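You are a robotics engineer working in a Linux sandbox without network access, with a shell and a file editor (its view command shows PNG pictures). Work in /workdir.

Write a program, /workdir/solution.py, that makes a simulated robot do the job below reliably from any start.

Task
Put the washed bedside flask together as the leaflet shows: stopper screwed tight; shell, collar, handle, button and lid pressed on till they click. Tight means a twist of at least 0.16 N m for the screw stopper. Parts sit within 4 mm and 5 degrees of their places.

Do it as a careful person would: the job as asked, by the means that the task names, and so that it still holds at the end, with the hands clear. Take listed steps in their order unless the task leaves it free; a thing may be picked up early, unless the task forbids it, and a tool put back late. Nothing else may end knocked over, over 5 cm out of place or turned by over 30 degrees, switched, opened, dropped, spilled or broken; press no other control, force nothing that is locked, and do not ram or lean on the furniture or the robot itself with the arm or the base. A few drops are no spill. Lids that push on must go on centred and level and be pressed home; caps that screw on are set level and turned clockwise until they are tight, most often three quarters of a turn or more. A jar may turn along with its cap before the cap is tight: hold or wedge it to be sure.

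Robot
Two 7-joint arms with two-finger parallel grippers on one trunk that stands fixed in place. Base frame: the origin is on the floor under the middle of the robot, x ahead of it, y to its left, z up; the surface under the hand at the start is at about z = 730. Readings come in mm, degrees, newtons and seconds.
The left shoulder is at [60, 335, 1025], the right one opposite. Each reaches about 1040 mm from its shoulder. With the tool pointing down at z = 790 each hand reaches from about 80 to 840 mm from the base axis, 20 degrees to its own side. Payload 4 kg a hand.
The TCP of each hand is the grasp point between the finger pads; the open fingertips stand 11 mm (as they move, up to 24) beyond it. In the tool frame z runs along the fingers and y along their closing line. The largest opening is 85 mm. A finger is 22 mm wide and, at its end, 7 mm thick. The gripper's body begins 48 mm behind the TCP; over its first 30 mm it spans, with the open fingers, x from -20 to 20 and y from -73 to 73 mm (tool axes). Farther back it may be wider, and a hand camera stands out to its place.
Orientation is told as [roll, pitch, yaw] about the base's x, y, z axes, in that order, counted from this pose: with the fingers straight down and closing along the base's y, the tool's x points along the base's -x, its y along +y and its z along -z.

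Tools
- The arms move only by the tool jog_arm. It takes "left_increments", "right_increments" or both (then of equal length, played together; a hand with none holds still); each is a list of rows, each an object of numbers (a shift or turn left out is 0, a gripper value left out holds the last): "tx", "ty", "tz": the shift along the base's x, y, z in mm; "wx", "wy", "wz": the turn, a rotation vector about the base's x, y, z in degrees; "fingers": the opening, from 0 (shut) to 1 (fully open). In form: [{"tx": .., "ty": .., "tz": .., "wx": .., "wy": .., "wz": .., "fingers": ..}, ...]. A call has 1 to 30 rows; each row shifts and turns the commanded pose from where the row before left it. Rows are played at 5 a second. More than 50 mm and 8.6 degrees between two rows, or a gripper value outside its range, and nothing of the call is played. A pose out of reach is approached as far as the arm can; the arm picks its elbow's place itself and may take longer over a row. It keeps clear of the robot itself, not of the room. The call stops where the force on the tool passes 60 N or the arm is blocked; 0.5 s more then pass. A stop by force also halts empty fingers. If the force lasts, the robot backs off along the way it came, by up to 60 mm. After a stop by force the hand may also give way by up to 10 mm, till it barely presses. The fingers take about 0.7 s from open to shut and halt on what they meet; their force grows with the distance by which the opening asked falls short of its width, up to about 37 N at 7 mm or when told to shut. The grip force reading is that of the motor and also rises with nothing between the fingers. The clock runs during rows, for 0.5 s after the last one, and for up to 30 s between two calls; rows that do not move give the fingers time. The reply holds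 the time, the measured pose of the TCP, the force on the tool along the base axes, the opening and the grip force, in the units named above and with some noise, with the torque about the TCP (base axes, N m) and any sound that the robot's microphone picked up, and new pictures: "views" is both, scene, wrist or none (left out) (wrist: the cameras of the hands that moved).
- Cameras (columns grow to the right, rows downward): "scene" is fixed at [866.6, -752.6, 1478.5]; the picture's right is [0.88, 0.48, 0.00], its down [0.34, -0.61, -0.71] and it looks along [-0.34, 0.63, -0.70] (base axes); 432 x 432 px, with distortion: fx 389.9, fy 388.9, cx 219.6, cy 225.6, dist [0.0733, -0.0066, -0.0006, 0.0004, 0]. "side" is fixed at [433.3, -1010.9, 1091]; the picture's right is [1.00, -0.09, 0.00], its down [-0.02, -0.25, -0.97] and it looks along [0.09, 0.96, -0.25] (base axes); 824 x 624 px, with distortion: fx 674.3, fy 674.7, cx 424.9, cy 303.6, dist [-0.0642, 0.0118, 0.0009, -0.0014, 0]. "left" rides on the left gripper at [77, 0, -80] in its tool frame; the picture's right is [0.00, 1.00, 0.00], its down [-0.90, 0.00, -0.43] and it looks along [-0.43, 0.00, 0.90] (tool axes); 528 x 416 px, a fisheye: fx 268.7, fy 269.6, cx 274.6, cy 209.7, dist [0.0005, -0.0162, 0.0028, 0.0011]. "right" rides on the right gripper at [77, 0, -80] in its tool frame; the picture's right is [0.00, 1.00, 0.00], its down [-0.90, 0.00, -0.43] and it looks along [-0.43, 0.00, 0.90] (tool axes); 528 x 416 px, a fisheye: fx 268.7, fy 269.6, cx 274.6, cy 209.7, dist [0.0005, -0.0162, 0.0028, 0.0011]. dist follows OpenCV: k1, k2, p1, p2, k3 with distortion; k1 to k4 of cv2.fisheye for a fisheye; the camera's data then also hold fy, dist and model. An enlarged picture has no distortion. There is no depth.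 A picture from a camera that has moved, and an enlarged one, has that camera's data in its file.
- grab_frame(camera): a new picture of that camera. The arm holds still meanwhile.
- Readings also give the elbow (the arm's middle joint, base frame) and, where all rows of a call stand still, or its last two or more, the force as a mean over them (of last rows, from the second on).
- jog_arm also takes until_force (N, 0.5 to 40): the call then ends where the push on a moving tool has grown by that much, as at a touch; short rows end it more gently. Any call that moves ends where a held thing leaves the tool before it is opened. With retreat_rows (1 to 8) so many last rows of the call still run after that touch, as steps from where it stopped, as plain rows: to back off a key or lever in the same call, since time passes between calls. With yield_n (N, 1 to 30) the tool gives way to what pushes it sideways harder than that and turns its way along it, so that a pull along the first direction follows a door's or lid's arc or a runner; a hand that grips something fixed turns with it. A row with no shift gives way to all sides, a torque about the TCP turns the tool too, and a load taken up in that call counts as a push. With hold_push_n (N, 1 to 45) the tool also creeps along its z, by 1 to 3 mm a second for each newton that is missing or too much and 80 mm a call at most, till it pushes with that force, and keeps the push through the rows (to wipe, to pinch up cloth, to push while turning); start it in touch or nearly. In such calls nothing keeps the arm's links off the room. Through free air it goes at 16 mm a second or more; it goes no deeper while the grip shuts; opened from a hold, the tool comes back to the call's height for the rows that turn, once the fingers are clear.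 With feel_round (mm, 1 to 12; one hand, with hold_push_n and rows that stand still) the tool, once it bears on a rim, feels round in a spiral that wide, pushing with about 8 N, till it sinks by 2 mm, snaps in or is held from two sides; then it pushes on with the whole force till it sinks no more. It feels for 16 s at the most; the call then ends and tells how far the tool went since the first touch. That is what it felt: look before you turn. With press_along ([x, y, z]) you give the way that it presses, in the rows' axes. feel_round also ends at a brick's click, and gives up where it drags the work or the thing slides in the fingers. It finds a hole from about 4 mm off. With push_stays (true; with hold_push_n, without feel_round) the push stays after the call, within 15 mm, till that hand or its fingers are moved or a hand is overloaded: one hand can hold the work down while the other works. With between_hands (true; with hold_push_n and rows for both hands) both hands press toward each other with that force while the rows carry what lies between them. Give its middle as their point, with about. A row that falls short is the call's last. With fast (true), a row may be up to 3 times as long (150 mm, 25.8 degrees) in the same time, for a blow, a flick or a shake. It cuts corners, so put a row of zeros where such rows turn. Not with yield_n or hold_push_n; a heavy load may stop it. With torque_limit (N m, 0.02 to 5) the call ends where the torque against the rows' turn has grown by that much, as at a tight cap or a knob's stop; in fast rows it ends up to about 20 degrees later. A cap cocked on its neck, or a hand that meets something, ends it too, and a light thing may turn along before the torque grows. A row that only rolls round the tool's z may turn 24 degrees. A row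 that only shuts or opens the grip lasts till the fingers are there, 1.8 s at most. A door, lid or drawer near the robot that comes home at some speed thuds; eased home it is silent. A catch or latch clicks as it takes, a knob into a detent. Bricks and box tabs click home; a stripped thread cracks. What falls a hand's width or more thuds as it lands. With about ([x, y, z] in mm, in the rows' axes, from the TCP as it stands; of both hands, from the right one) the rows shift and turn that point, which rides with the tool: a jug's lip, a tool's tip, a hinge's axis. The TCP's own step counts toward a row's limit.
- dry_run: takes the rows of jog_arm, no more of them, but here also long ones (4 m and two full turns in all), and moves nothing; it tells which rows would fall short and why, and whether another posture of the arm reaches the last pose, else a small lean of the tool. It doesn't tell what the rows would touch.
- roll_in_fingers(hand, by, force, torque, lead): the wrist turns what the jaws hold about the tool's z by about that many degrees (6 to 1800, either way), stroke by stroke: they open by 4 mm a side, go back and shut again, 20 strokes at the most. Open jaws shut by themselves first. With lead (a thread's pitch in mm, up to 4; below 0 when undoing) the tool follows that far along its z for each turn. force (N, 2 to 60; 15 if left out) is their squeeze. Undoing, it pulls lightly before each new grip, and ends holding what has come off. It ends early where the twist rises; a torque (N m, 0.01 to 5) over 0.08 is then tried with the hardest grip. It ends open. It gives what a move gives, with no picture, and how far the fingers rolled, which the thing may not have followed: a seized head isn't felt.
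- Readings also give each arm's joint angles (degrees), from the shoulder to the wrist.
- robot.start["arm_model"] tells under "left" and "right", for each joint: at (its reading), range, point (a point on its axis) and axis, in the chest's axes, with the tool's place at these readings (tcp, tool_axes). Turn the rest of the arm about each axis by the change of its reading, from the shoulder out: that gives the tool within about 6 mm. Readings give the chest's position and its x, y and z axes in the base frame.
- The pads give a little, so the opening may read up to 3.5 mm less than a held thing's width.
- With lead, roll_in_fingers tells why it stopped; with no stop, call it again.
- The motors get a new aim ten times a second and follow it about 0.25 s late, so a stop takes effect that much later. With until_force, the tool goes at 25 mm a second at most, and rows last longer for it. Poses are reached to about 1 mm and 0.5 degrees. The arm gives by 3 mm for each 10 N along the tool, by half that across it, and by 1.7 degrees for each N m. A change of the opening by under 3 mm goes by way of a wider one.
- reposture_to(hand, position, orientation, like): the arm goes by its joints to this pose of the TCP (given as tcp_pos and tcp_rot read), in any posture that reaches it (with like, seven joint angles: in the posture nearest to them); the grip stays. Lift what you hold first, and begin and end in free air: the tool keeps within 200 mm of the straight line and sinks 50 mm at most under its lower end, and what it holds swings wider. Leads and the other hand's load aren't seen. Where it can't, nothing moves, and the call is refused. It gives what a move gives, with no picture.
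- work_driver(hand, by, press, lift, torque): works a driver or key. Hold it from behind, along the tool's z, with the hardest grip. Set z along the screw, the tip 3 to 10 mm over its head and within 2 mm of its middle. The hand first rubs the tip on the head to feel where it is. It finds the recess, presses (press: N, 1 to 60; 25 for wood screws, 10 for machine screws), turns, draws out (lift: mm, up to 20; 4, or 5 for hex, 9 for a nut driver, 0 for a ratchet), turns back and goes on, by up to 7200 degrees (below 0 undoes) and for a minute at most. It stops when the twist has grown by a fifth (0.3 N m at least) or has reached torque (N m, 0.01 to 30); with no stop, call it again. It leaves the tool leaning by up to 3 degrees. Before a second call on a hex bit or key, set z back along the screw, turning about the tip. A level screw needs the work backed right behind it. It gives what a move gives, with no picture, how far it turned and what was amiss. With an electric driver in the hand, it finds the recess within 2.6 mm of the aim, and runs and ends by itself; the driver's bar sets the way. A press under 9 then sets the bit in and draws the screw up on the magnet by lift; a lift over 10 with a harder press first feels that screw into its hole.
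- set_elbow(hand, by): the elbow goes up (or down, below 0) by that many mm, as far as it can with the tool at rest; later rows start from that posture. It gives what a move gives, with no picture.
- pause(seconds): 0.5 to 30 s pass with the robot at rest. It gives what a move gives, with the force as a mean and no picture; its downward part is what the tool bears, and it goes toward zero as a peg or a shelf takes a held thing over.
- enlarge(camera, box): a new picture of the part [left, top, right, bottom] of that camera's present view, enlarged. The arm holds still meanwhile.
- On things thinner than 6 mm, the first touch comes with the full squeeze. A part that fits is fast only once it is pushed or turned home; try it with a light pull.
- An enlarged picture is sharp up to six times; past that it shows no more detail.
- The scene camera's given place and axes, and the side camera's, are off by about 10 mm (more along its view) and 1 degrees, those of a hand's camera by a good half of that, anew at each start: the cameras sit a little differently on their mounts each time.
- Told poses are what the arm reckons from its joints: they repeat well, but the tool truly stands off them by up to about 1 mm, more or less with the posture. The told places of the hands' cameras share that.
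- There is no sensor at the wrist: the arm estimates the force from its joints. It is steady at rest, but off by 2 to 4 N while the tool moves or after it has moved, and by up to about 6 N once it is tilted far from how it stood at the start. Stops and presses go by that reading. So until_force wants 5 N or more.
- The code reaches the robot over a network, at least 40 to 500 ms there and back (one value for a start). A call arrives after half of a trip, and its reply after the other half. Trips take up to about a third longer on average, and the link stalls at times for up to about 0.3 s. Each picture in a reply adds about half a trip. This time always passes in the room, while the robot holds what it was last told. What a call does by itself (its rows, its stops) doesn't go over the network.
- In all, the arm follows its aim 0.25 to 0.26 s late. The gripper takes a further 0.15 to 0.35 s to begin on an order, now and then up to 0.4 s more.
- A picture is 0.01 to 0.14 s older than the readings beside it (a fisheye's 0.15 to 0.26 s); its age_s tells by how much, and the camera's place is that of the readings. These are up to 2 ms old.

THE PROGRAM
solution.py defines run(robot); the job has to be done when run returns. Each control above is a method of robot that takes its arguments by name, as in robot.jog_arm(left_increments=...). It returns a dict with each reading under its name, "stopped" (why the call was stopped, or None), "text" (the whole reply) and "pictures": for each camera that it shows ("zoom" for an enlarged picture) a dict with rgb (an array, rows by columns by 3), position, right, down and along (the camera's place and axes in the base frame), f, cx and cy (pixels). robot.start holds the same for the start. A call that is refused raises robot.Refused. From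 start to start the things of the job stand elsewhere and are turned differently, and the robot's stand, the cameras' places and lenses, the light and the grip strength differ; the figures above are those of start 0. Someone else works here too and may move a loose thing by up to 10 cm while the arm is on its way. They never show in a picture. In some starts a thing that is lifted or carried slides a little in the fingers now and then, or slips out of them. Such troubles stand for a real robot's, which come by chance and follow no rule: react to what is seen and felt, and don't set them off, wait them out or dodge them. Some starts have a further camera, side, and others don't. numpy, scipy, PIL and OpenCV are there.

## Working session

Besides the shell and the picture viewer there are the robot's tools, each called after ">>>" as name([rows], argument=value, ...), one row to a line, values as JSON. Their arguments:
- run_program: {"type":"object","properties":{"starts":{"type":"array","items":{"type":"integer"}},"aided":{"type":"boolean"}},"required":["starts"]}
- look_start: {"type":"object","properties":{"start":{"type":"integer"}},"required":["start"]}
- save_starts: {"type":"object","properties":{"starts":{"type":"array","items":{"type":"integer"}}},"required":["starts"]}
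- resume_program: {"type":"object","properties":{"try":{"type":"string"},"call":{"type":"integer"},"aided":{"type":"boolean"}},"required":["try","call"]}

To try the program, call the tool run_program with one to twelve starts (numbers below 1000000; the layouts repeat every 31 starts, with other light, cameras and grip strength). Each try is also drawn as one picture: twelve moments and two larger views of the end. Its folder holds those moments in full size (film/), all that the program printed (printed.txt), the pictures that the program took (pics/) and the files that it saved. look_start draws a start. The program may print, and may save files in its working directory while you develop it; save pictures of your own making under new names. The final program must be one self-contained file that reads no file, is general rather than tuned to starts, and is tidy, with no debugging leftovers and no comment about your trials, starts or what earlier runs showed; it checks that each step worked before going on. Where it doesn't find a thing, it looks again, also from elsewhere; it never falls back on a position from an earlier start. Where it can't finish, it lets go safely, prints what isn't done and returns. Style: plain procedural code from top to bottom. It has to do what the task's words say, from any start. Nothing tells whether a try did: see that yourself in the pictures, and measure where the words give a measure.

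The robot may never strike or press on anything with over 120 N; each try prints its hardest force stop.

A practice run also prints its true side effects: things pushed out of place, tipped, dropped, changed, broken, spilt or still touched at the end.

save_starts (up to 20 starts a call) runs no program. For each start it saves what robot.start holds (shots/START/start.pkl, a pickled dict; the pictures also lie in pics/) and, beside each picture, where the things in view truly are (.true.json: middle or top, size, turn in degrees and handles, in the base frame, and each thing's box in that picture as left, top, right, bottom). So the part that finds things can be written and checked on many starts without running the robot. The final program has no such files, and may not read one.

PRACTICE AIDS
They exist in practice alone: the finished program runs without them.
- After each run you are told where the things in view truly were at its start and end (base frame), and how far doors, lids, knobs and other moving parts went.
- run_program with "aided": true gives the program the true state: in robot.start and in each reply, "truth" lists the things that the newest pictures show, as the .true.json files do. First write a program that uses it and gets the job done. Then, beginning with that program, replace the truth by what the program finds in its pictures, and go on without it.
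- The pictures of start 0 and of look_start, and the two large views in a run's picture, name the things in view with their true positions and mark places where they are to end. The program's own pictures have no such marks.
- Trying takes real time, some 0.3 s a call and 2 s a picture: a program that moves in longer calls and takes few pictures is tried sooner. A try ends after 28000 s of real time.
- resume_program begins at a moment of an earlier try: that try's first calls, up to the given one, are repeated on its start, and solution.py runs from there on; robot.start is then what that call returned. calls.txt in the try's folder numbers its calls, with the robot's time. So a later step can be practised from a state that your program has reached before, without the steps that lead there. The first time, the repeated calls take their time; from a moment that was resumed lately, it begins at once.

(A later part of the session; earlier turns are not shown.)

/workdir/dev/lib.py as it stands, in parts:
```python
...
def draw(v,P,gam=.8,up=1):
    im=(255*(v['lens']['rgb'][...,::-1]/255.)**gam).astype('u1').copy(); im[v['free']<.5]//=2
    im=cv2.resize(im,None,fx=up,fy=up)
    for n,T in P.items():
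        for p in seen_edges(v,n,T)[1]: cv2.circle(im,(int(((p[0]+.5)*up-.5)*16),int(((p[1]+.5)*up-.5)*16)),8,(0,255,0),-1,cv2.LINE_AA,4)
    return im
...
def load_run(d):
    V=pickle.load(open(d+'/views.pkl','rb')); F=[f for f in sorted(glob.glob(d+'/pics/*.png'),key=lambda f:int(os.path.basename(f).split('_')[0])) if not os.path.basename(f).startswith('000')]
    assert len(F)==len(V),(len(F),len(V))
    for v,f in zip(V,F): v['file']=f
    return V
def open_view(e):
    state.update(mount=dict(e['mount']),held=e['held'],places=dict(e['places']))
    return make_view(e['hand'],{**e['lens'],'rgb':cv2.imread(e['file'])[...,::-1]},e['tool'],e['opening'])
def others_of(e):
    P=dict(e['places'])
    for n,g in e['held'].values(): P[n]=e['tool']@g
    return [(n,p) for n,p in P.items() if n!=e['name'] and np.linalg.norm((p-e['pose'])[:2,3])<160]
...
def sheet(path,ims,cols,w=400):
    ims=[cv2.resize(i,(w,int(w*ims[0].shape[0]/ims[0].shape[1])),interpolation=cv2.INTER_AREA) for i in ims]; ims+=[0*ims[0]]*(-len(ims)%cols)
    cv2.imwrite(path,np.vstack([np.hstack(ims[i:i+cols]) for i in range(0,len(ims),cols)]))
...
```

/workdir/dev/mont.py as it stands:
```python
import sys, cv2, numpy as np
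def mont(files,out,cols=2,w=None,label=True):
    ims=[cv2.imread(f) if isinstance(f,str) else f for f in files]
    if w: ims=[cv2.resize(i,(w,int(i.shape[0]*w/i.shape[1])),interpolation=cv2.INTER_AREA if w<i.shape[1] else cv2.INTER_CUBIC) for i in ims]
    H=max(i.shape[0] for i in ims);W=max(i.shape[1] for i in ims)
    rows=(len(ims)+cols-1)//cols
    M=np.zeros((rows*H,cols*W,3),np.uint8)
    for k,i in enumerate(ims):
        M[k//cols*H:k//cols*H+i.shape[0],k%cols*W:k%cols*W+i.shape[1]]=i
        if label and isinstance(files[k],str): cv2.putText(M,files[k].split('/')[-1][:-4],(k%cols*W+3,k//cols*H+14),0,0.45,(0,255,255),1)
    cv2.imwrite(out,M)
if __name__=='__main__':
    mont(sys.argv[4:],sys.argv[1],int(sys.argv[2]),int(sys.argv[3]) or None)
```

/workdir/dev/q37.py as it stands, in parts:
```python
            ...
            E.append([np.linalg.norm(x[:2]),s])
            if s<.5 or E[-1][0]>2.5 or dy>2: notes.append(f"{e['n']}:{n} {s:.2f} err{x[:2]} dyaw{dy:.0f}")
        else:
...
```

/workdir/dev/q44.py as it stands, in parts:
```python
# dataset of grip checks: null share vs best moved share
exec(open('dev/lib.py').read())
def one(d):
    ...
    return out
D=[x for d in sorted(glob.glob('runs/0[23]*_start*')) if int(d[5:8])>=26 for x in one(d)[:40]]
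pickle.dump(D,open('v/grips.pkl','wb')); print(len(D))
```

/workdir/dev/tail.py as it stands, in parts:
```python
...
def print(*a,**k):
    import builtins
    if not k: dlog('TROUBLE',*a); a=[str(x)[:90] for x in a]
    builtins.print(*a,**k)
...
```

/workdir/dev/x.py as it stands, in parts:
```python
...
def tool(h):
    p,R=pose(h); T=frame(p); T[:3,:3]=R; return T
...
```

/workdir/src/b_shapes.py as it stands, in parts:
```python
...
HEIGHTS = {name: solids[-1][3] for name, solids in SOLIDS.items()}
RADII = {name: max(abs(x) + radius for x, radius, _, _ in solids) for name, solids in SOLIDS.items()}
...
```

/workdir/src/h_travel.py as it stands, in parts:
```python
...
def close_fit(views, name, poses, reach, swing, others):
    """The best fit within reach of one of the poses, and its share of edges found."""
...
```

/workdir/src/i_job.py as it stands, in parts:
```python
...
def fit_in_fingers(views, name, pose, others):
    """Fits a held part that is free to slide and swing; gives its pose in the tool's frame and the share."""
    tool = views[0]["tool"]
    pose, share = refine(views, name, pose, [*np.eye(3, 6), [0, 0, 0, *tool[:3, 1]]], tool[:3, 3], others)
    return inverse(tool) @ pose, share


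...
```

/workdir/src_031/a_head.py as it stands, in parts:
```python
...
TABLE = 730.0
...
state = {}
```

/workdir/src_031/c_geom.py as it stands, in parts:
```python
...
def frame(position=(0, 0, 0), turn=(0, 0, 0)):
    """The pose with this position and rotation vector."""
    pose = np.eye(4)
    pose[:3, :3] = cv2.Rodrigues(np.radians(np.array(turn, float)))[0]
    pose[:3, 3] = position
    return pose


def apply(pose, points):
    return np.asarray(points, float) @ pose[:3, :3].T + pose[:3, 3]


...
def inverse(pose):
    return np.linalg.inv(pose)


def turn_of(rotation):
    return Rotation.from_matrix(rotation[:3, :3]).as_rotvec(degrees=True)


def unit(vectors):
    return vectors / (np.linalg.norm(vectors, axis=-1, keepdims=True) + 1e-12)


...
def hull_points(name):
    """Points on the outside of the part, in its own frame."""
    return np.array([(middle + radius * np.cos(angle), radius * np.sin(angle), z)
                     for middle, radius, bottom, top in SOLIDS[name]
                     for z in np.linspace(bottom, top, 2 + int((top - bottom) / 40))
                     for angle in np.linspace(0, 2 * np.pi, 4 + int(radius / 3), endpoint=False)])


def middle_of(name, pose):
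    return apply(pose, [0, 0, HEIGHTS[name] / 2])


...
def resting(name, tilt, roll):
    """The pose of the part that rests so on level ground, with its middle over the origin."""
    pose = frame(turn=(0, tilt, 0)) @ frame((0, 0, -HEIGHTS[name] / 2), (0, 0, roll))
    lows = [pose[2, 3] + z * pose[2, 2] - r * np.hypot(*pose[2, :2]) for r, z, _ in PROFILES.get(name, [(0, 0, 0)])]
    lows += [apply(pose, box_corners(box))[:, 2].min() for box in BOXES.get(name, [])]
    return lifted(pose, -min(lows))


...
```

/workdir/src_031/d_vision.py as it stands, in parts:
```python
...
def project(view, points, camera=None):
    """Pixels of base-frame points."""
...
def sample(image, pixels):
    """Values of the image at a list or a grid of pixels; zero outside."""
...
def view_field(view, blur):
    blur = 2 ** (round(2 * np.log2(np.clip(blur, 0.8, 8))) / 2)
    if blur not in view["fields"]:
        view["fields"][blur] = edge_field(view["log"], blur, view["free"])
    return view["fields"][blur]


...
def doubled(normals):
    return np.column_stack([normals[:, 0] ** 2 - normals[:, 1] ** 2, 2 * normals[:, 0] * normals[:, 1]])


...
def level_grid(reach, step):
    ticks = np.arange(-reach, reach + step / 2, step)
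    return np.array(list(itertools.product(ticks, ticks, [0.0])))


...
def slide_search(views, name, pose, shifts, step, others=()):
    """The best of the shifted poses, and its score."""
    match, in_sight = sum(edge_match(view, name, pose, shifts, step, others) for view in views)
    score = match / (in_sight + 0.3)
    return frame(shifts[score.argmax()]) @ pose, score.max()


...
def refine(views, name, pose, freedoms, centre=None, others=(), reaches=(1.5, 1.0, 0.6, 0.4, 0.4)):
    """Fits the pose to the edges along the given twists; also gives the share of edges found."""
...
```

```bash
cd /workdir && export OPENBLAS_NUM_THREADS=1 && cat > dev/q45.py <<'E'
exec(open('dev/lib.py').read())
D=pickle.load(open('v/grips.pkl','rb')); k=int(sys.argv[1]); R=[]; firsts={}
cv2.setNumThreads(1)
runs=sorted({d for d,_,_ in D})[k::2]
for d,b,e in D:
    if d not in runs: continue
    n=e['name']; key=(d,b['n'])
    if key not in firsts:
        vb=open_view(b); state['mount']=dict(b['mount']); firsts[key]=fit_in_fingers([vb],n,b['tool']@e['held'][e['hand']][1],others_of(b))
    first,s_first=firsts[key]
    views=[open_view(e)]; others=others_of(e); tool=e['tool']
    shifts=level_grid(14,1)[:,[0,2,1]]@tool[:3,:3].T
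    found=[slide_search(views,n,tool@frame(turn=(0,sw,0))@first,shifts,1.2,others) for sw in range(-21,22,3)]
    guesses=[tool@first]+[each for each,_ in sorted(found,key=lambda x:-x[1])[:3]]
    fits=[fit_in_fingers(views,n,g,others) for g in guesses]
    p0,s0=refine(views,n,tool@first,0.001*np.eye(3,6),others=others,reaches=(0.4,))
    # translation only
    tr=[refine(views,n,g,np.eye(3,6),others=others) for g in (tool@first,found[7][0])]
    tr=[(inverse(tool)@p,s) for p,s in tr]
    tb,te=b['truth'].get(n),e['truth'].get(n); true=None
    if tb and te: true=(apply(inverse(tool),te['centre'])-apply(inverse(b['tool']),tb['centre']),tb.get('tilt'),te.get('tilt'),np.degrees(np.arccos(np.clip((tool@first)[2,2],-1,1))))
    R.append(dict(d=d,n=e['n'],name=n,first=first,s_first=s_first,s0=s0,fits=fits,tr=tr,true=true,by=e['by'][-2]))
pickle.dump(R,open(f'v/gripres{k}.pkl','wb'))
E
(python dev/q45.py 0 & python dev/q45.py 1; wait); cat > dev/q46.py <<'E'
exec(open('dev/lib.py').read())
R=sorted(pickle.load(open('v/gripres0.pkl','rb'))+pickle.load(open('v/gripres1.pkl','rb')),key=lambda r:(r['d'],r['n']))
for r in R:
    n=r['name']; first=r['first']; sl=lambda o:np.linalg.norm((o-first)@[0,0,HEIGHTS[n],1])
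    now,s=max(r['fits'],key=lambda f:f[1]-min(sl(f[0]),3)/30); sw=np.linalg.norm(turn_of(now@inverse(first)))
    firm=s>0.3 and sw<3 and sl(now)<(3.5 if s>.55 else 2)
    t=r['true']; ts=t and np.linalg.norm(t[0]); tn,st=max(r['tr'],key=lambda f:f[1])
    if int(r['d'][5:8]) in(29,32): continue
    if not firm or (t and ts>2.2):
        print(r['d'][5:].replace('_start','/'),r['n'],n,r['by'][:3],'firm' if firm else 'SLID',f"sf {r['s_first']:.2f} s0 {r['s0']:.2f} | tr {st:.2f} {sl(tn):.1f} | free {s:.2f} {sl(now):.1f} sw {sw:.1f} |",t and f"true {t[0].round()} tilt {t[2]}")
E
python dev/q46.py | cut -c1-150
```

```text
027/10 185 handle ins firm sf 0.76 s0 0.51 | tr 0.64 1.6 | free 0.70 3.4 sw 1.5 | true [2. 0. 5.] tilt 3
027/10 187 handle set SLID sf 0.76 s0 0.56 | tr 0.62 5.4 | free 0.73 4.9 sw 1.7 | true [3. 0. 4.] tilt 2
027/11 438 button set SLID sf 0.85 s0 0.21 | tr 0.84 4.9 | free 0.84 4.9 sw 0.1 | true [-0. -1.  5.] tilt 1
027/11 487 button ins firm sf 0.84 s0 0.17 | tr 0.80 2.7 | free 0.82 2.7 sw 0.4 | true [-0. -0.  3.] tilt 0
027/11 490 button set firm sf 0.84 s0 0.32 | tr 0.86 2.8 | free 0.86 2.7 sw 0.3 | true [0. 0. 3.] tilt 0
027/13 212 stopper ins SLID sf 0.89 s0 0.36 | tr 0.62 2.3 | free 0.87 2.2 sw 3.7 | true [-0. -0. -0.] tilt 4
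027/13 214 stopper set SLID sf 0.89 s0 0.44 | tr 0.67 2.1 | free 0.85 2.2 sw 3.5 | true [-1. -0.  0.] tilt 0
027/13 293 lid ins firm sf 0.93 s0 0.49 | tr 0.82 1.8 | free 0.85 2.4 sw 2.3 | true [-2. -1.  2.] tilt 3
027/14 237 liner ins SLID sf 0.43 s0 0.39 | tr 0.57 2.3 | free 0.52 2.3 sw 0.3 | true [-0. -0. -0.] tilt 0
028/16 83 liner ins firm sf 0.67 s0 0.40 | tr 0.77 1.8 | free 0.78 2.0 sw 0.1 | true [-1. -1.  2.] tilt 0
028/22 161 handle set SLID sf 0.70 s0 0.64 | tr 0.72 0.4 | free 0.85 25.3 sw 18.1 | true [-0.  0.  0.] tilt 0
028/23 352 lid ins SLID sf 0.91 s0 0.27 | tr 0.79 9.3 | free 0.82 9.5 sw 0.6 | true [-2. -0.  9.] tilt 1
028/23 354 lid set SLID sf 0.91 s0 0.28 | tr 0.88 9.6 | free 0.90 9.7 sw 0.3 | true [-2. -1. 10.] tilt 1
030/0 99 cushion set SLID sf 0.66 s0 0.28 | tr 0.55 5.3 | free 0.67 3.5 sw 3.5 | true [-2. -0.  4.] tilt 37
030/0 244 handle ins SLID sf 0.75 s0 0.25 | tr 0.62 6.0 | free 0.62 5.8 sw 1.7 | true [ 1. -1.  4.] tilt 3
030/0 248 handle set firm sf 0.75 s0 0.56 | tr 0.68 2.9 | free 0.70 2.6 sw 2.2 | true [ 0. -0.  4.] tilt 2
030/0 262 handle ins SLID sf 0.77 s0 0.42 | tr 0.66 0.9 | free 0.71 2.0 sw 6.0 | true [-0. -2.  0.] tilt 1
030/2 155 cushion set SLID sf 0.79 s0 0.12 | tr 0.15 10.4 | free 0.19 21.1 sw 19.2 | true [308. -74.  21.] tilt 90
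030/2 246 cushion set SLID sf 0.69 s0 0.62 | tr 0.60 0.1 | free 0.63 1.2 sw 4.8 | true [-1. -0. -1.] tilt 90
030/2 289 cushion ins SLID sf 0.76 s0 0.24 | tr 0.72 3.9 | free 0.75 3.9 sw 1.3 | true [-0.  0.  3.] tilt 0
030/2 291 cushion set SLID sf 0.76 s0 0.33 | tr 0.74 3.6 | free 0.75 3.7 sw 1.3 | true [0. 0. 3.] tilt 1
030/2 303 cushion ins SLID sf 0.76 s0 0.27 | tr 0.74 5.4 | free 0.79 5.3 sw 1.5 | true [-0.  0.  5.] tilt 1
030/2 305 cushion set SLID sf 0.76 s0 0.27 | tr 0.73 5.8 | free 0.74 5.8 sw 0.4 | true [-0. -0.  6.] tilt 2
030/2 402 collar ins firm sf 0.80 s0 0.19 | tr 0.58 3.6 | free 0.64 3.4 sw 0.9 | true [-3.  0.  1.] tilt 1
030/24 116 seal ins firm sf 0.85 s0 0.53 | tr 0.82 2.7 | free 0.82 2.7 sw 0.0 | true [-2. -1.  2.] tilt 0
030/25 170 handle ins firm sf 0.70 s0 0.37 | tr 0.67 3.9 | free 0.69 2.6 sw 2.2 | true [-0. -2.  3.] tilt 2
030/26 167 handle set SLID sf 0.64 s0 0.59 | tr 0.71 5.1 | free 0.81 5.1 sw 2.7 | true [ 0. -1. -0.] tilt 0
030/28 188 handle ins firm sf 0.67 s0 0.35 | tr 0.47 2.0 | free 0.52 1.4 sw 1.5 | true [3. 2. 1.] tilt 2
030/30 81 cushion set SLID sf 0.73 s0 0.29 | tr 0.70 4.7 | free 0.70 4.6 sw 0.9 | true [-2. -0.  1.] tilt 90
030/30 262 handle ins SLID sf 0.72 s0 0.17 | tr 0.48 4.3 | free 0.62 3.3 sw 4.4 | true [3. 0. 4.] tilt 3
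030/30 264 handle set SLID sf 0.72 s0 0.16 | tr 0.56 4.8 | free 0.70 4.3 sw 2.2 | true [3. 1. 4.] tilt 1
030/4 189 handle ins SLID sf 0.73 s0 0.27 | tr 0.74 4.2 | free 0.81 3.9 sw 1.5 | true [ 2. -0.  4.] tilt 3
030/4 191 handle set SLID sf 0.73 s0 0.53 | tr 0.65 4.1 | free 0.79 3.8 sw 1.6 | true [2. 0. 4.] tilt 2
030/8 115 liner ins SLID sf 0.72 s0 0.45 | tr 0.74 4.9 | free 0.79 4.7 sw 0.2 | true [-1.  0.  4.] tilt 0
030/8 117 liner set SLID sf 0.72 s0 0.39 | tr 0.71 4.9 | free 0.76 4.8 sw 0.2 | true [-1.  0.  4.] tilt 0
031/0 101 spacer ins firm sf 0.80 s0 0.33 | tr 0.74 1.8 | free 0.78 1.7 sw 0.3 | true [-0.  1. -2.] tilt 0
031/0 118 seal ins firm sf 0.82 s0 0.24 | tr 0.72 2.6 | free 0.81 3.2 sw 1.8 | true [-0.  0.  3.] tilt 2
031/0 177 handle ins firm sf 0.74 s0 0.21 | tr 0.70 3.1 | free 0.70 2.8 sw 1.8 | true [ 2. -2.  5.] tilt 2
031/24 321 lid ins firm sf 0.88 s0 0.29 | tr 0.84 3.2 | free 0.87 3.1 sw 0.4 | true [-0.  0. -3.] tilt 0
031/4 291 lid ins firm sf 0.89 s0 0.23 | tr 0.86 3.5 | free 0.86 3.4 sw 0.2 | true [-1.  0. -3.] tilt 0
033/36 83 liner ins SLID sf 0.45 s0 0.30 | tr 0.33 13.9 | free 0.40 11.0 sw 11.5 | None
033/36 85 liner set SLID sf 0.45 s0 0.41 | tr 0.45 2.3 | free 0.46 21.3 sw 5.7 | None
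033/44 50 shell ins SLID sf 0.79 s0 0.18 | tr 0.61 3.7 | free 0.67 3.8 sw 0.3 | None
033/44 52 shell set SLID sf 0.79 s0 0.18 | tr 0.61 6.6 | free 0.64 6.1 sw 0.2 | None
033/44 64 shell ins SLID sf 0.79 s0 0.33 | tr 0.78 4.8 | free 0.77 4.8 sw 0.0 | None
033/44 66 shell set SLID sf 0.79 s0 0.35 | tr 0.65 4.2 | free 0.63 4.2 sw 0.0 | None
033/46 206 stopper ins SLID sf 0.89 s0 0.25 | tr 0.81 5.2 | free 0.81 5.2 sw 0.0 | None
033/46 208 stopper set SLID sf 0.89 s0 0.16 | tr 0.85 5.4 | free 0.85 5.4 sw 0.0 | None
033/48 270 button ins SLID sf 0.82 s0 0.45 | tr 0.79 0.6 | free 0.81 0.7 sw 3.7 | None
033/48 285 button ins SLID sf 0.83 s0 0.65 | tr 0.83 0.3 | free 0.82 0.7 sw 3.6 | None
033/48 300 button ins SLID sf 0.82 s0 0.33 | tr 0.78 0.7 | free 0.79 1.0 sw 3.3 | None
033/48 315 button ins SLID sf 0.83 s0 0.75 | tr 0.79 0.3 | free 0.82 0.6 sw 3.6 | None
033/48 330 button ins SLID sf 0.85 s0 0.51 | tr 0.78 0.4 | free 0.80 0.7 sw 3.5 | None
033/51 160 handle ins SLID sf 0.78 s0 0.57 | tr 0.64 1.2 | free 0.70 2.3 sw 11.1 | None
033/51 253 handle set SLID sf 0.74 s0 0.51 | tr 0.75 4.2 | free 0.80 5.1 sw 0.9 | None
033/51 265 handle set SLID sf 0.81 s0 0.35 | tr 0.74 2.4 | free 0.77 3.9 sw 0.5 | None
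033/51 289 handle set SLID sf 0.70 s0 0.57 | tr 0.74 4.1 | free 0.81 5.1 sw 0.8 | None
033/51 314 handle set SLID sf 0.74 s0 0.37 | tr 0.70 4.8 | free 0.73 10.3 sw 2.6 | None
033/51 338 handle set SLID sf 0.76 s0 0.27 | tr 0.74 4.4 | free 0.81 5.7 sw 0.9 | None
033/51 363 handle set SLID sf 0.62 s0 0.51 | tr 0.69 4.0 | free 0.72 5.2 sw 0.9 | None
033/51 388 handle set SLID sf 0.68 s0 0.52 | tr 0.74 4.3 | free 0.81 5.5 sw 0.9 | None
033/51 400 handle set SLID sf 0.68 s0 0.55 | tr 0.75 2.5 | free 0.81 5.2 sw 1.3 | None
033/51 424 handle set SLID sf 0.71 s0 0.55 | tr 0.73 4.5 | free 0.80 5.6 sw 0.9 | None
033/51 436 handle set SLID sf 0.79 s0 0.56 | tr 0.75 2.0 | free 0.80 3.8 sw 0.6 | None
033/51 461 handle set SLID sf 0.77 s0 0.55 | tr 0.74 2.1 | free 0.78 3.8 sw 0.5 | None
033/51 524 handle set SLID sf 0.74 s0 0.53 | tr 0.73 4.5 | free 0.81 5.6 sw 0.9 | None
033/51 562 handle set SLID sf 0.78 s0 0.39 | tr 0.74 2.4 | free 0.79 3.8 sw 0.6 | None
033/51 574 handle set SLID sf 0.67 s0 0.53 | tr 0.74 3.4 | free 0.81 5.1 sw 1.4 | None
```

```bash
cd /workdir && cat dev/q40.py dev/ed.py; sed -n '/^def upright/,$p' src/c_geom.py; grep -n "^def " src/c_geom.py
```

```text
# replays inspect on recorded views
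exec(open('/workdir/dev/lib.py').read())
state['built']=[]
for d in sys.argv[2:]:
    V=[e for e in load_run(d) if 'inspect' in e.get('by',[]) and re.search(sys.argv[1],e['name'])]; state['white']=pickle.load(open(glob.glob(d+'/state*.pkl')[0],'rb'))['white']
    for _,G in itertools.groupby(V,key=lambda e:e['pose'].tobytes()):
        G=list(G); e=G[0]; n=e['name']; views=[open_view(x) for x in G]; look_around=lambda *a:views; state['working']=e['hand']; tool_pose=lambda h:e['tool']; t=G[-1]['truth'].get(n)
        S=[]; cm=colour_match
        def spy(*a,**k):
            r=_r(*a,**k); S.append(r[1]); return r
        _r,refine=refine,spy; p,s=inspect(n,e['pose']); refine=_r
        print(d[14:],e['n'],n,f"{np.degrees(np.arccos(np.clip(p[2,2],-1,1))):.0f}/{t and t['tilt']} {s:.2f} err {t and np.linalg.norm(middle_of(n,p)-t['centre']).round(1)}",*[f'{x:.2f}'[1:] for x in S],end=' | ',flush=True)
    print()
import re,glob
def _file(text):
    F=[f for f in glob.glob('/workdir/src/*.py') if text in open(f).read()]; assert len(F)==1,(text,F); return F[0]
def sub(a,b):
    p=_file(a); s=open(p).read(); assert s.count(a)==1,a; open(p,'w').write(s.replace(a,b))
def fn(name,new):
    p=_file('def '+name+'('); s=open(p).read(); m=re.search(r'^(@functools.cache\n)?def '+name+r'\(.*?(?=^\n\n|\Z)',s,re.S|re.M)
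    open(p,'w').write(s[:m.start()]+(new.strip('\n')+'\n'+s[m.end():] if new else s[m.end()+2:]))
def upright(pose):
    return pose[2, 2] > 0.999


def lying(pose):
    return abs(pose[2, 2]) < 0.9


def resting(name, tilt, roll):
    """The pose of the part that rests so on level ground, with its middle over the origin."""
    pose = frame(turn=(0, tilt, 0)) @ frame((0, 0, -HEIGHTS[name] / 2), (0, 0, roll))
    lows = [pose[2, 3] + z * pose[2, 2] - r * np.hypot(*pose[2, :2]) for r, z, _ in PROFILES.get(name, [(0, 0, 0)])]
    lows += [apply(pose, box_corners(box))[:, 2].min() for box in BOXES.get(name, [])]
    return lifted(pose, -min(lows))


def rests(name, tilt=0, roll=0):
    """The resting pose in as many yaws as it takes to find the part."""
    pose = resting(name, tilt, roll)
    count = int(HEIGHTS[name] / 4) + 14 if lying(pose) else 18 if name == "handle" else 1
    return [frame(turn=(0, 0, yaw)) @ pose for yaw in np.linspace(0, 360, count, endpoint=False)]
4:def frame(position=(0, 0, 0), turn=(0, 0, 0)):
12:def apply(pose, points):
16:def lifted(pose, height):
20:def backed(pose, distance):
24:def inverse(pose):
28:def turn_of(rotation):
32:def unit(vectors):
36:def lean_of(tool):
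41:def heading(vector):
45:def wrap(angle):
49:def line_points(a, b, spacing):
56:def box_corners(box):
61:def box_lines(box, spacing):
67:def hidden(name, points, eye):
93:def outline(name, eye, near=True):
117:def gap_to(name, pose, points, grounded=False):
125:def hull_points(name):
133:def middle_of(name, pose):
137:def top_of(name, pose):
141:def upright(pose):
145:def lying(pose):
149:def resting(name, tilt, roll):
157:def rests(name, tilt=0, roll=0):
```

```bash
cd /workdir && export OPENBLAS_NUM_THREADS=1 && cat > dev/q47.py <<'E'
# collects inspect groups
exec(open('/workdir/dev/lib.py').read())
out=[]
for d in sorted(glob.glob('runs/0[23]*_start*')):
    if int(d[5:8])<29: continue
    try: V=[e for e in load_run(d) if 'inspect' in e.get('by',[])]
    except Exception: continue
    for _,G in itertools.groupby(V,key=lambda e:e['pose'].tobytes()):
        G=list(G); e=G[0]; n=e['name']; t=G[-1]['truth'].get(n)
        if t and np.linalg.norm((middle_of(n,e['pose'])-t['centre'])[:2])<24 and t['centre'][2]<830 or d.endswith('033_start51') and e['n'] in range(186,193): out.append((d,G,t))
pickle.dump(out,open('v/insp.pkl','wb'))
import collections
print(len(out),sorted(collections.Counter((G[0]['name'],t and int(round(t['tilt']/30)*30)) for d,G,t in out).items(),key=str))
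ims=[]; seen=collections.Counter()
for d,G,t in out:
    n=G[0]['name']
    if t and t['tilt']>170 and seen[n]<2 and n not in('shell','handle'):
        seen[n]+=1; views=[open_view(x) for x in G]; p,s=close_fit(views,n,[frame((*t['centre'][:2],TABLE))@resting(n,180,0)],3,0,[])
        v=views[seen[n]%len(views)]; px=project(v,apply(p,hull_points(n))); c=px.mean(0); h=np.ptp(px,axis=0).max()*.6
        for P in ({},{n:p}):
            im=draw(v,P,up=2); im=cv2.getRectSubPix(im,(int(4*h),int(4*h)),tuple(2*c)); im=cv2.resize(im,(400,400)); cv2.putText(im,f'{n} {s:.2f}',(5,20),0,.6,(0,0,255),2); ims.append(im)
sheet('v/a.png',ims,6,320)
E
python dev/q47.py
```

```text
151 [(('button', 0), 5), (('button', 180), 2), (('button', 60), 2), (('button', 90), 3), (('collar', 0), 7), (('collar', 120), 18), (('collar', 180), 8), (('collar', 90), 1), (('cushion', 0), 6), (('cushion', 180), 2), (('cushion', 90), 1), (('foot', 0), 4), (('foot', 180), 1), (('handle', 90), 13), (('handle', None), 1), (('lid', 0), 2), (('lid', 180), 2), (('lid', 90), 5), (('liner', 0), 4), (('liner', 90), 11), (('seal', 180), 6), (('seal', 90), 3), (('shell', 0), 1), (('shell', 90), 10), (('spacer', 0), 8), (('spacer', 120), 1), (('stopper', 0), 1), (('stopper', 150), 1), (('stopper', 180), 6), (('stopper', 90), 4), (('strainer', 0), 2), (('strainer', 90), 10)]Traceback (most recent call last):
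  File "/workdir/dev/q47.py", line 18, in <module>
    seen[n]+=1; views=[open_view(x) for x in G]; p,s=close_fit(views,n,[frame((*t['centre'][:2],TABLE))@resting(n,180,0)],3,0,[])
                                                     ~~~~~~~~~^^^^^^^^^^^^^^^^^^^^^^^^^^^^^^^^^^^^^^^^^^^^^^^^^^^^^^^^^^^^^^^^^^^
  File "src/h_travel.py", line 123, in close_fit
    pose = best_yaw(views, pose, swing, [other for other in others if other[0] != "handle"])
  File "src/h_travel.py", line 115, in best_yaw
    return max((pose @ frame(turn=(0, 0, yaw)) for yaw in range(-swing, swing + 1, 2)), key=match)
  File "src/h_travel.py", line 113, in match
    pieces = [("collar", turned)] + [("handle", seat_pose("handle", turned))] * ("handle" in state["built"])
                                                                                             ~~~~~^^^^^^^^^
KeyError: 'built'
```

View /workdir/v/a.png

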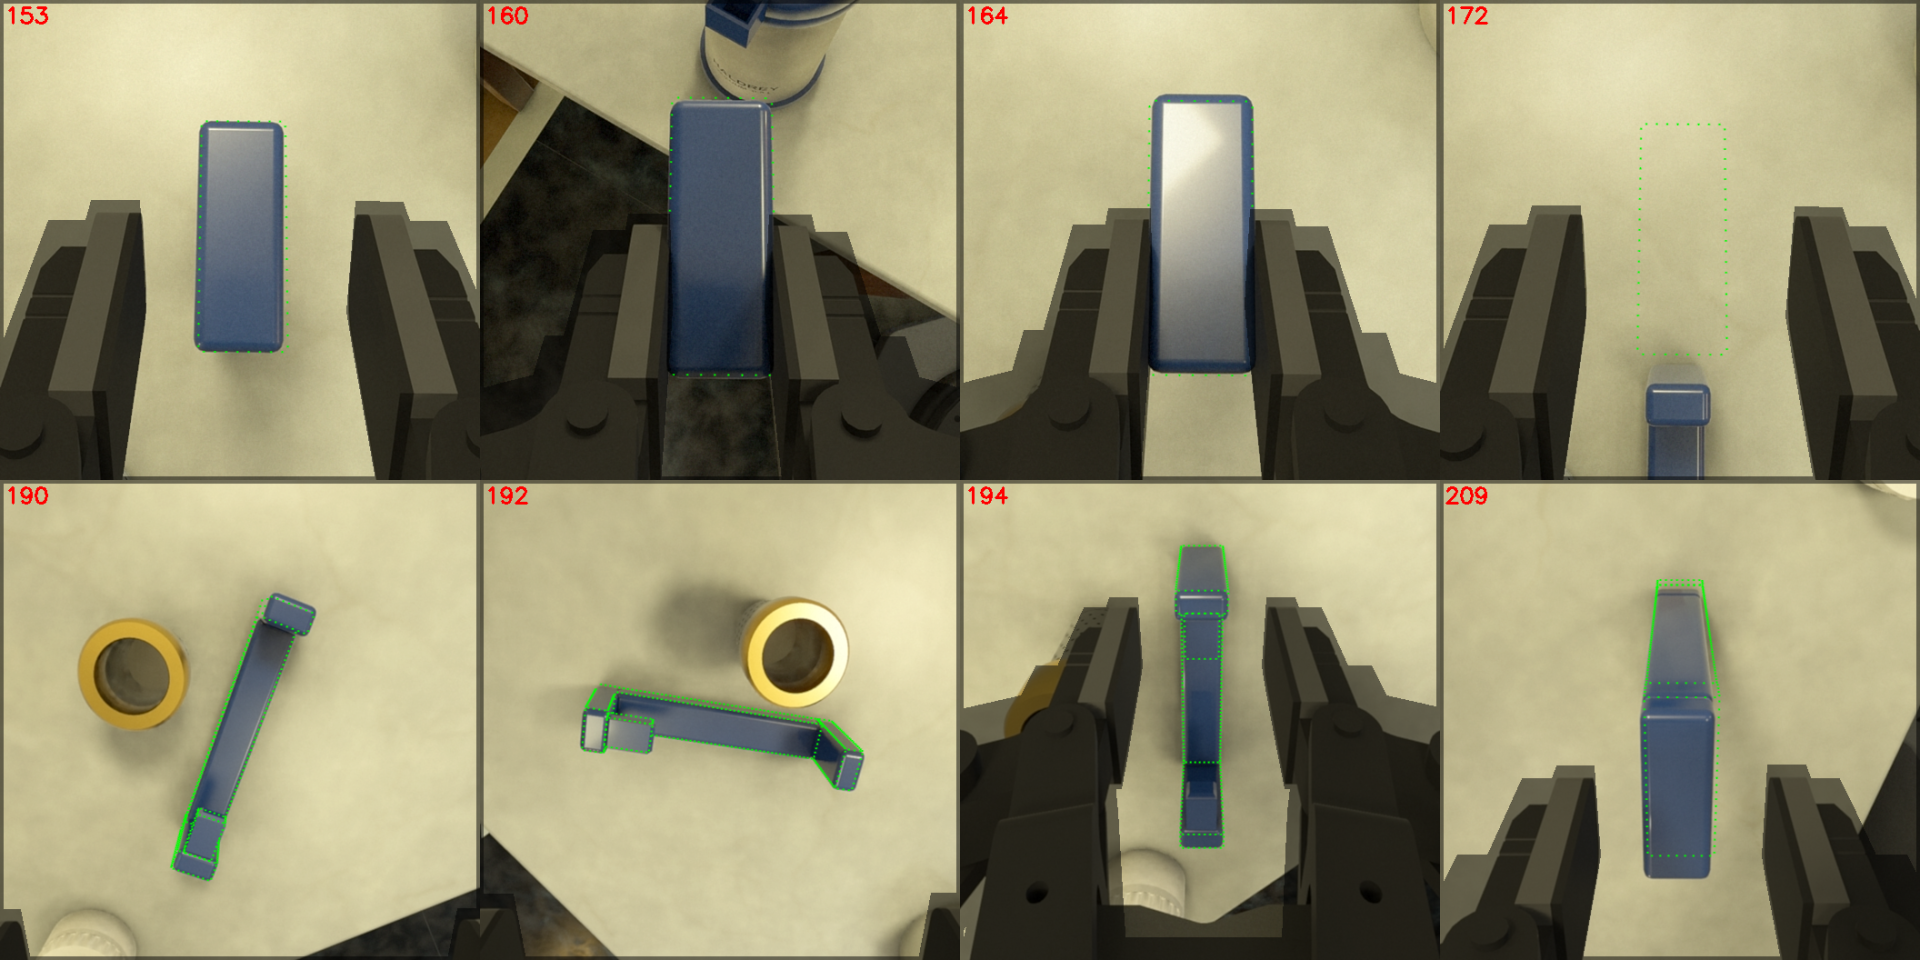

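```bash
cd /workdir && export OPENBLAS_NUM_THREADS=1 && echo "state['built']=[]" >> dev/lib.py && sed -i "s/n not in('shell','handle')/n not in('shell','handle','collar')/" dev/q47.py && python dev/q47.py >/dev/null
```

```text
(no output)
```

View /workdir/v/a.png

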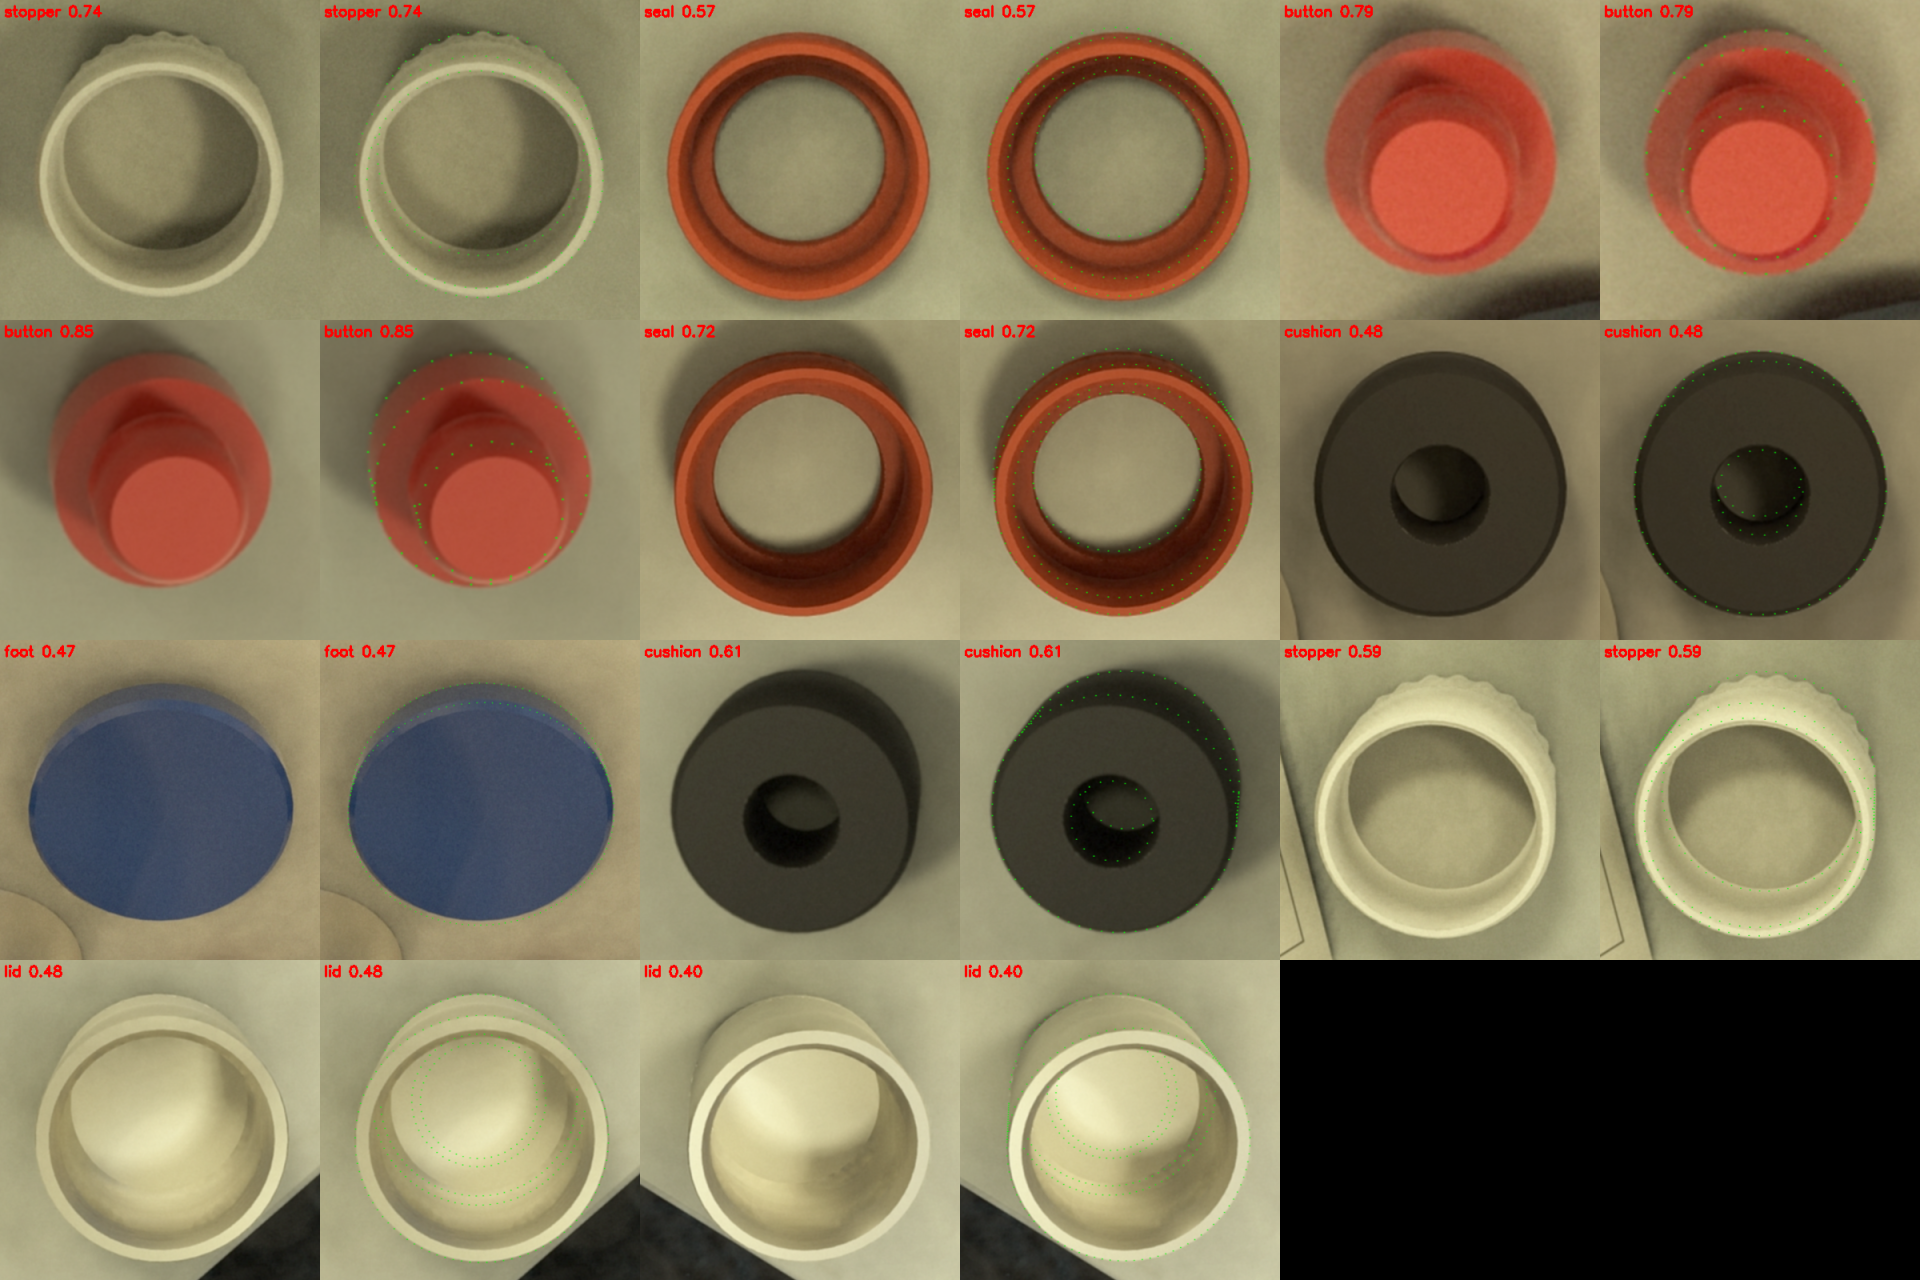

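```bash
cd /workdir && export OPENBLAS_NUM_THREADS=1 && sed -n '67,116p' src/c_geom.py && cat > dev/q48.py <<'E'
exec(open('/workdir/dev/lib.py').read())
out=pickle.load(open('v/insp.pkl','rb'))
for n in ('lid','cushion','button','stopper','seal','foot'):
    rs=np.arange(3,RADII[n]+1,.2); zs=np.arange(-2,HEIGHTS[n]+2,.4); M=0; k=0
    for d,G,t in out:
        if G[0]['name']!=n or not t or t['tilt']<170: continue
        views=[open_view(x) for x in G]; p,s=close_fit(views,n,[frame((*t['centre'][:2],TABLE))@resting(n,180,0)],3,0,[])
        a=np.linspace(0,2*np.pi,72,endpoint=False); Rr,Z,A=np.meshgrid(rs,zs,a,indexing='ij')
        P=np.stack([Rr*np.cos(A),Rr*np.sin(A),Z],-1).reshape(-1,72,3); T=np.stack([-np.sin(A),np.cos(A),0*A],-1).reshape(-1,72,3)
        for v in views:
            px=project(v,apply(p,P)); nr=unit(project(v,apply(p,P+.1*T))-px)@[[0,1],[-1,0]]
            f=sample(view_field(v,1.4),px); M=M+(f*doubled(nr.reshape(-1,2)).reshape(f.shape)).sum(2).mean(1).reshape(len(rs),len(zs)); k+=1
    M=M/k; pk=np.argwhere((M==ndimage.maximum_filter(M,(5,9)))&(M>.13)); pk=pk[np.argsort(-M[tuple(pk.T)])][:9]
    print(n,k,[f'({rs[i]:.1f},{zs[j]:.1f}):{M[i,j]:.2f}' for i,j in pk])
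E
python dev/q48.py | tr -d "'"
```

```text
def hidden(name, points, eye):
    """Tells which points the part hides from the eye, all in the part's frame."""
    ray = unit(eye - points)
    blocked = np.zeros(len(points), bool)
    profile = PROFILES.get(name, [])
    for (r0, z0, _), (r1, z1, _) in zip(profile, profile[1:]):
        if abs(z1 - z0) < 1e-6:
            t = (z0 - points[:, 2]) / (ray[:, 2] + 1e-9)
            r = np.hypot(*(points + t[:, None] * ray).T[:2])
            blocked |= (t > 1.2) & ((r - r0) * (r - r1) < 0)
            continue
        slope = (r1 - r0) / (z1 - z0)
        radius = r0 + slope * (points[:, 2] - z0)
        a = (ray[:, :2] ** 2).sum(1) - (slope * ray[:, 2]) ** 2 + 1e-12
        b = (ray[:, :2] * points[:, :2]).sum(1) - radius * slope * ray[:, 2]
        root = b * b - a * ((points[:, :2] ** 2).sum(1) - radius ** 2)
        for sign in (-1, 1):
            t = (-b + sign * np.sqrt(np.abs(root))) / a
            z = points[:, 2] + t * ray[:, 2]
            blocked |= (root > 0) & (t > 1.2) & ((z - z0) * (z - z1) < 0)
    for box in BOXES.get(name, []):
        t = (np.reshape(box, (2, 1, 3)) - points) / (ray + 1e-9)
        blocked |= t.max(0).min(1) > np.maximum(t.min(0).max(1), 0) + 0.3
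    return blocked


def outline(name, eye, near=True):
    """Rows of point and direction on the edges that the eye sees, in the part's frame."""
    spacing = 2.0 if near else 3.0
    rows = [box_lines(box, spacing) for box in BOXES.get(name, [])]
    for line, side in itertools.product(LINES.get(name, []), (-1, 1)):
        rows.append(line_points(*np.reshape(line, (2, 3)) * [1.0, side, 1.0], spacing))
    profile = PROFILES.get(name, [])
    for (r0, z0, _), (r, z, sharp), (r1, z1, _) in zip(profile, profile[1:], profile[2:]):
        angle = np.linspace(0, 2 * np.pi, int(2 * np.pi * r / spacing), endpoint=False)
        c, s = np.cos(angle), np.sin(angle)
        out, up = eye[0] * c + eye[1] * s - r, eye[2] - z
        grazed = (out * (z - z0) - up * (r - r0)) * (out * (z1 - z) - up * (r1 - r)) < 0
        rows.append(np.column_stack([r * c, r * s, z + 0 * c, -s, c, 0 * c])[grazed | (0 < sharp <= 1 + near)])
    for (r0, z0, _), (r1, z1, _) in zip(profile, profile[1:]):
        if z1 - z0 > 3:
            cosine = (r0 + (r1 - r0) * (eye[2] - z0) / (z1 - z0)) / (np.hypot(*eye[:2]) + 1e-9)
            for sign in (-1, 1) if abs(cosine) < 1 else ():
                angle = np.arctan2(eye[1], eye[0]) + sign * np.arccos(cosine)
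                c, s = np.cos(angle), np.sin(angle)
                rows.append(line_points(np.array([r0 * c, r0 * s, z0]), np.array([r1 * c, r1 * s, z1]), spacing))
    rows = np.vstack(rows)
    return rows[~hidden(name, rows[:, :3], eye)]


lid 6 [(25.6,-0.8):0.75, (28.6,-0.8):0.72, (23.2,4.8):0.49, (27.8,4.8):0.39, (29.0,42.4):0.37, (25.2,15.2):0.34, (29.4,8.8):0.33, (23.8,41.2):0.32, (28.4,20.8):0.29]
cushion 6 [(8.2,-0.4):0.55, (21.2,2.8):0.47, (19.6,-1.6):0.45, (21.0,22.4):0.30, (8.0,20.0):0.22, (6.6,11.2):0.19, (19.4,23.2):0.13]
button 6 [(11.0,9.2):0.67, (6.2,-1.2):0.60, (7.6,3.2):0.46, (11.4,16.0):0.43, (7.6,8.0):0.36, (9.4,4.0):0.31, (8.0,20.0):0.25]
stopper 18 [(22.2,-0.8):0.56, (20.2,-1.2):0.56, (19.2,18.8):0.52, (19.2,2.8):0.49, (23.4,16.0):0.43, (21.4,3.2):0.42, (18.8,13.2):0.41, (18.4,9.2):0.38, (22.8,28.0):0.38]
seal 21 [(15.4,12.8):0.56, (20.8,-0.8):0.55, (22.8,-0.8):0.54, (22.8,13.2):0.46, (19.8,4.8):0.45, (23.2,5.6):0.41, (20.6,8.0):0.41, (22.0,2.8):0.40, (19.0,8.4):0.40]
foot 3 [(38.8,2.4):0.71, (37.0,-0.4):0.52, (39.0,11.6):0.26, (36.6,21.2):0.18, (35.8,24.8):0.18, (39.8,17.2):0.17, (38.8,22.4):0.16]
```

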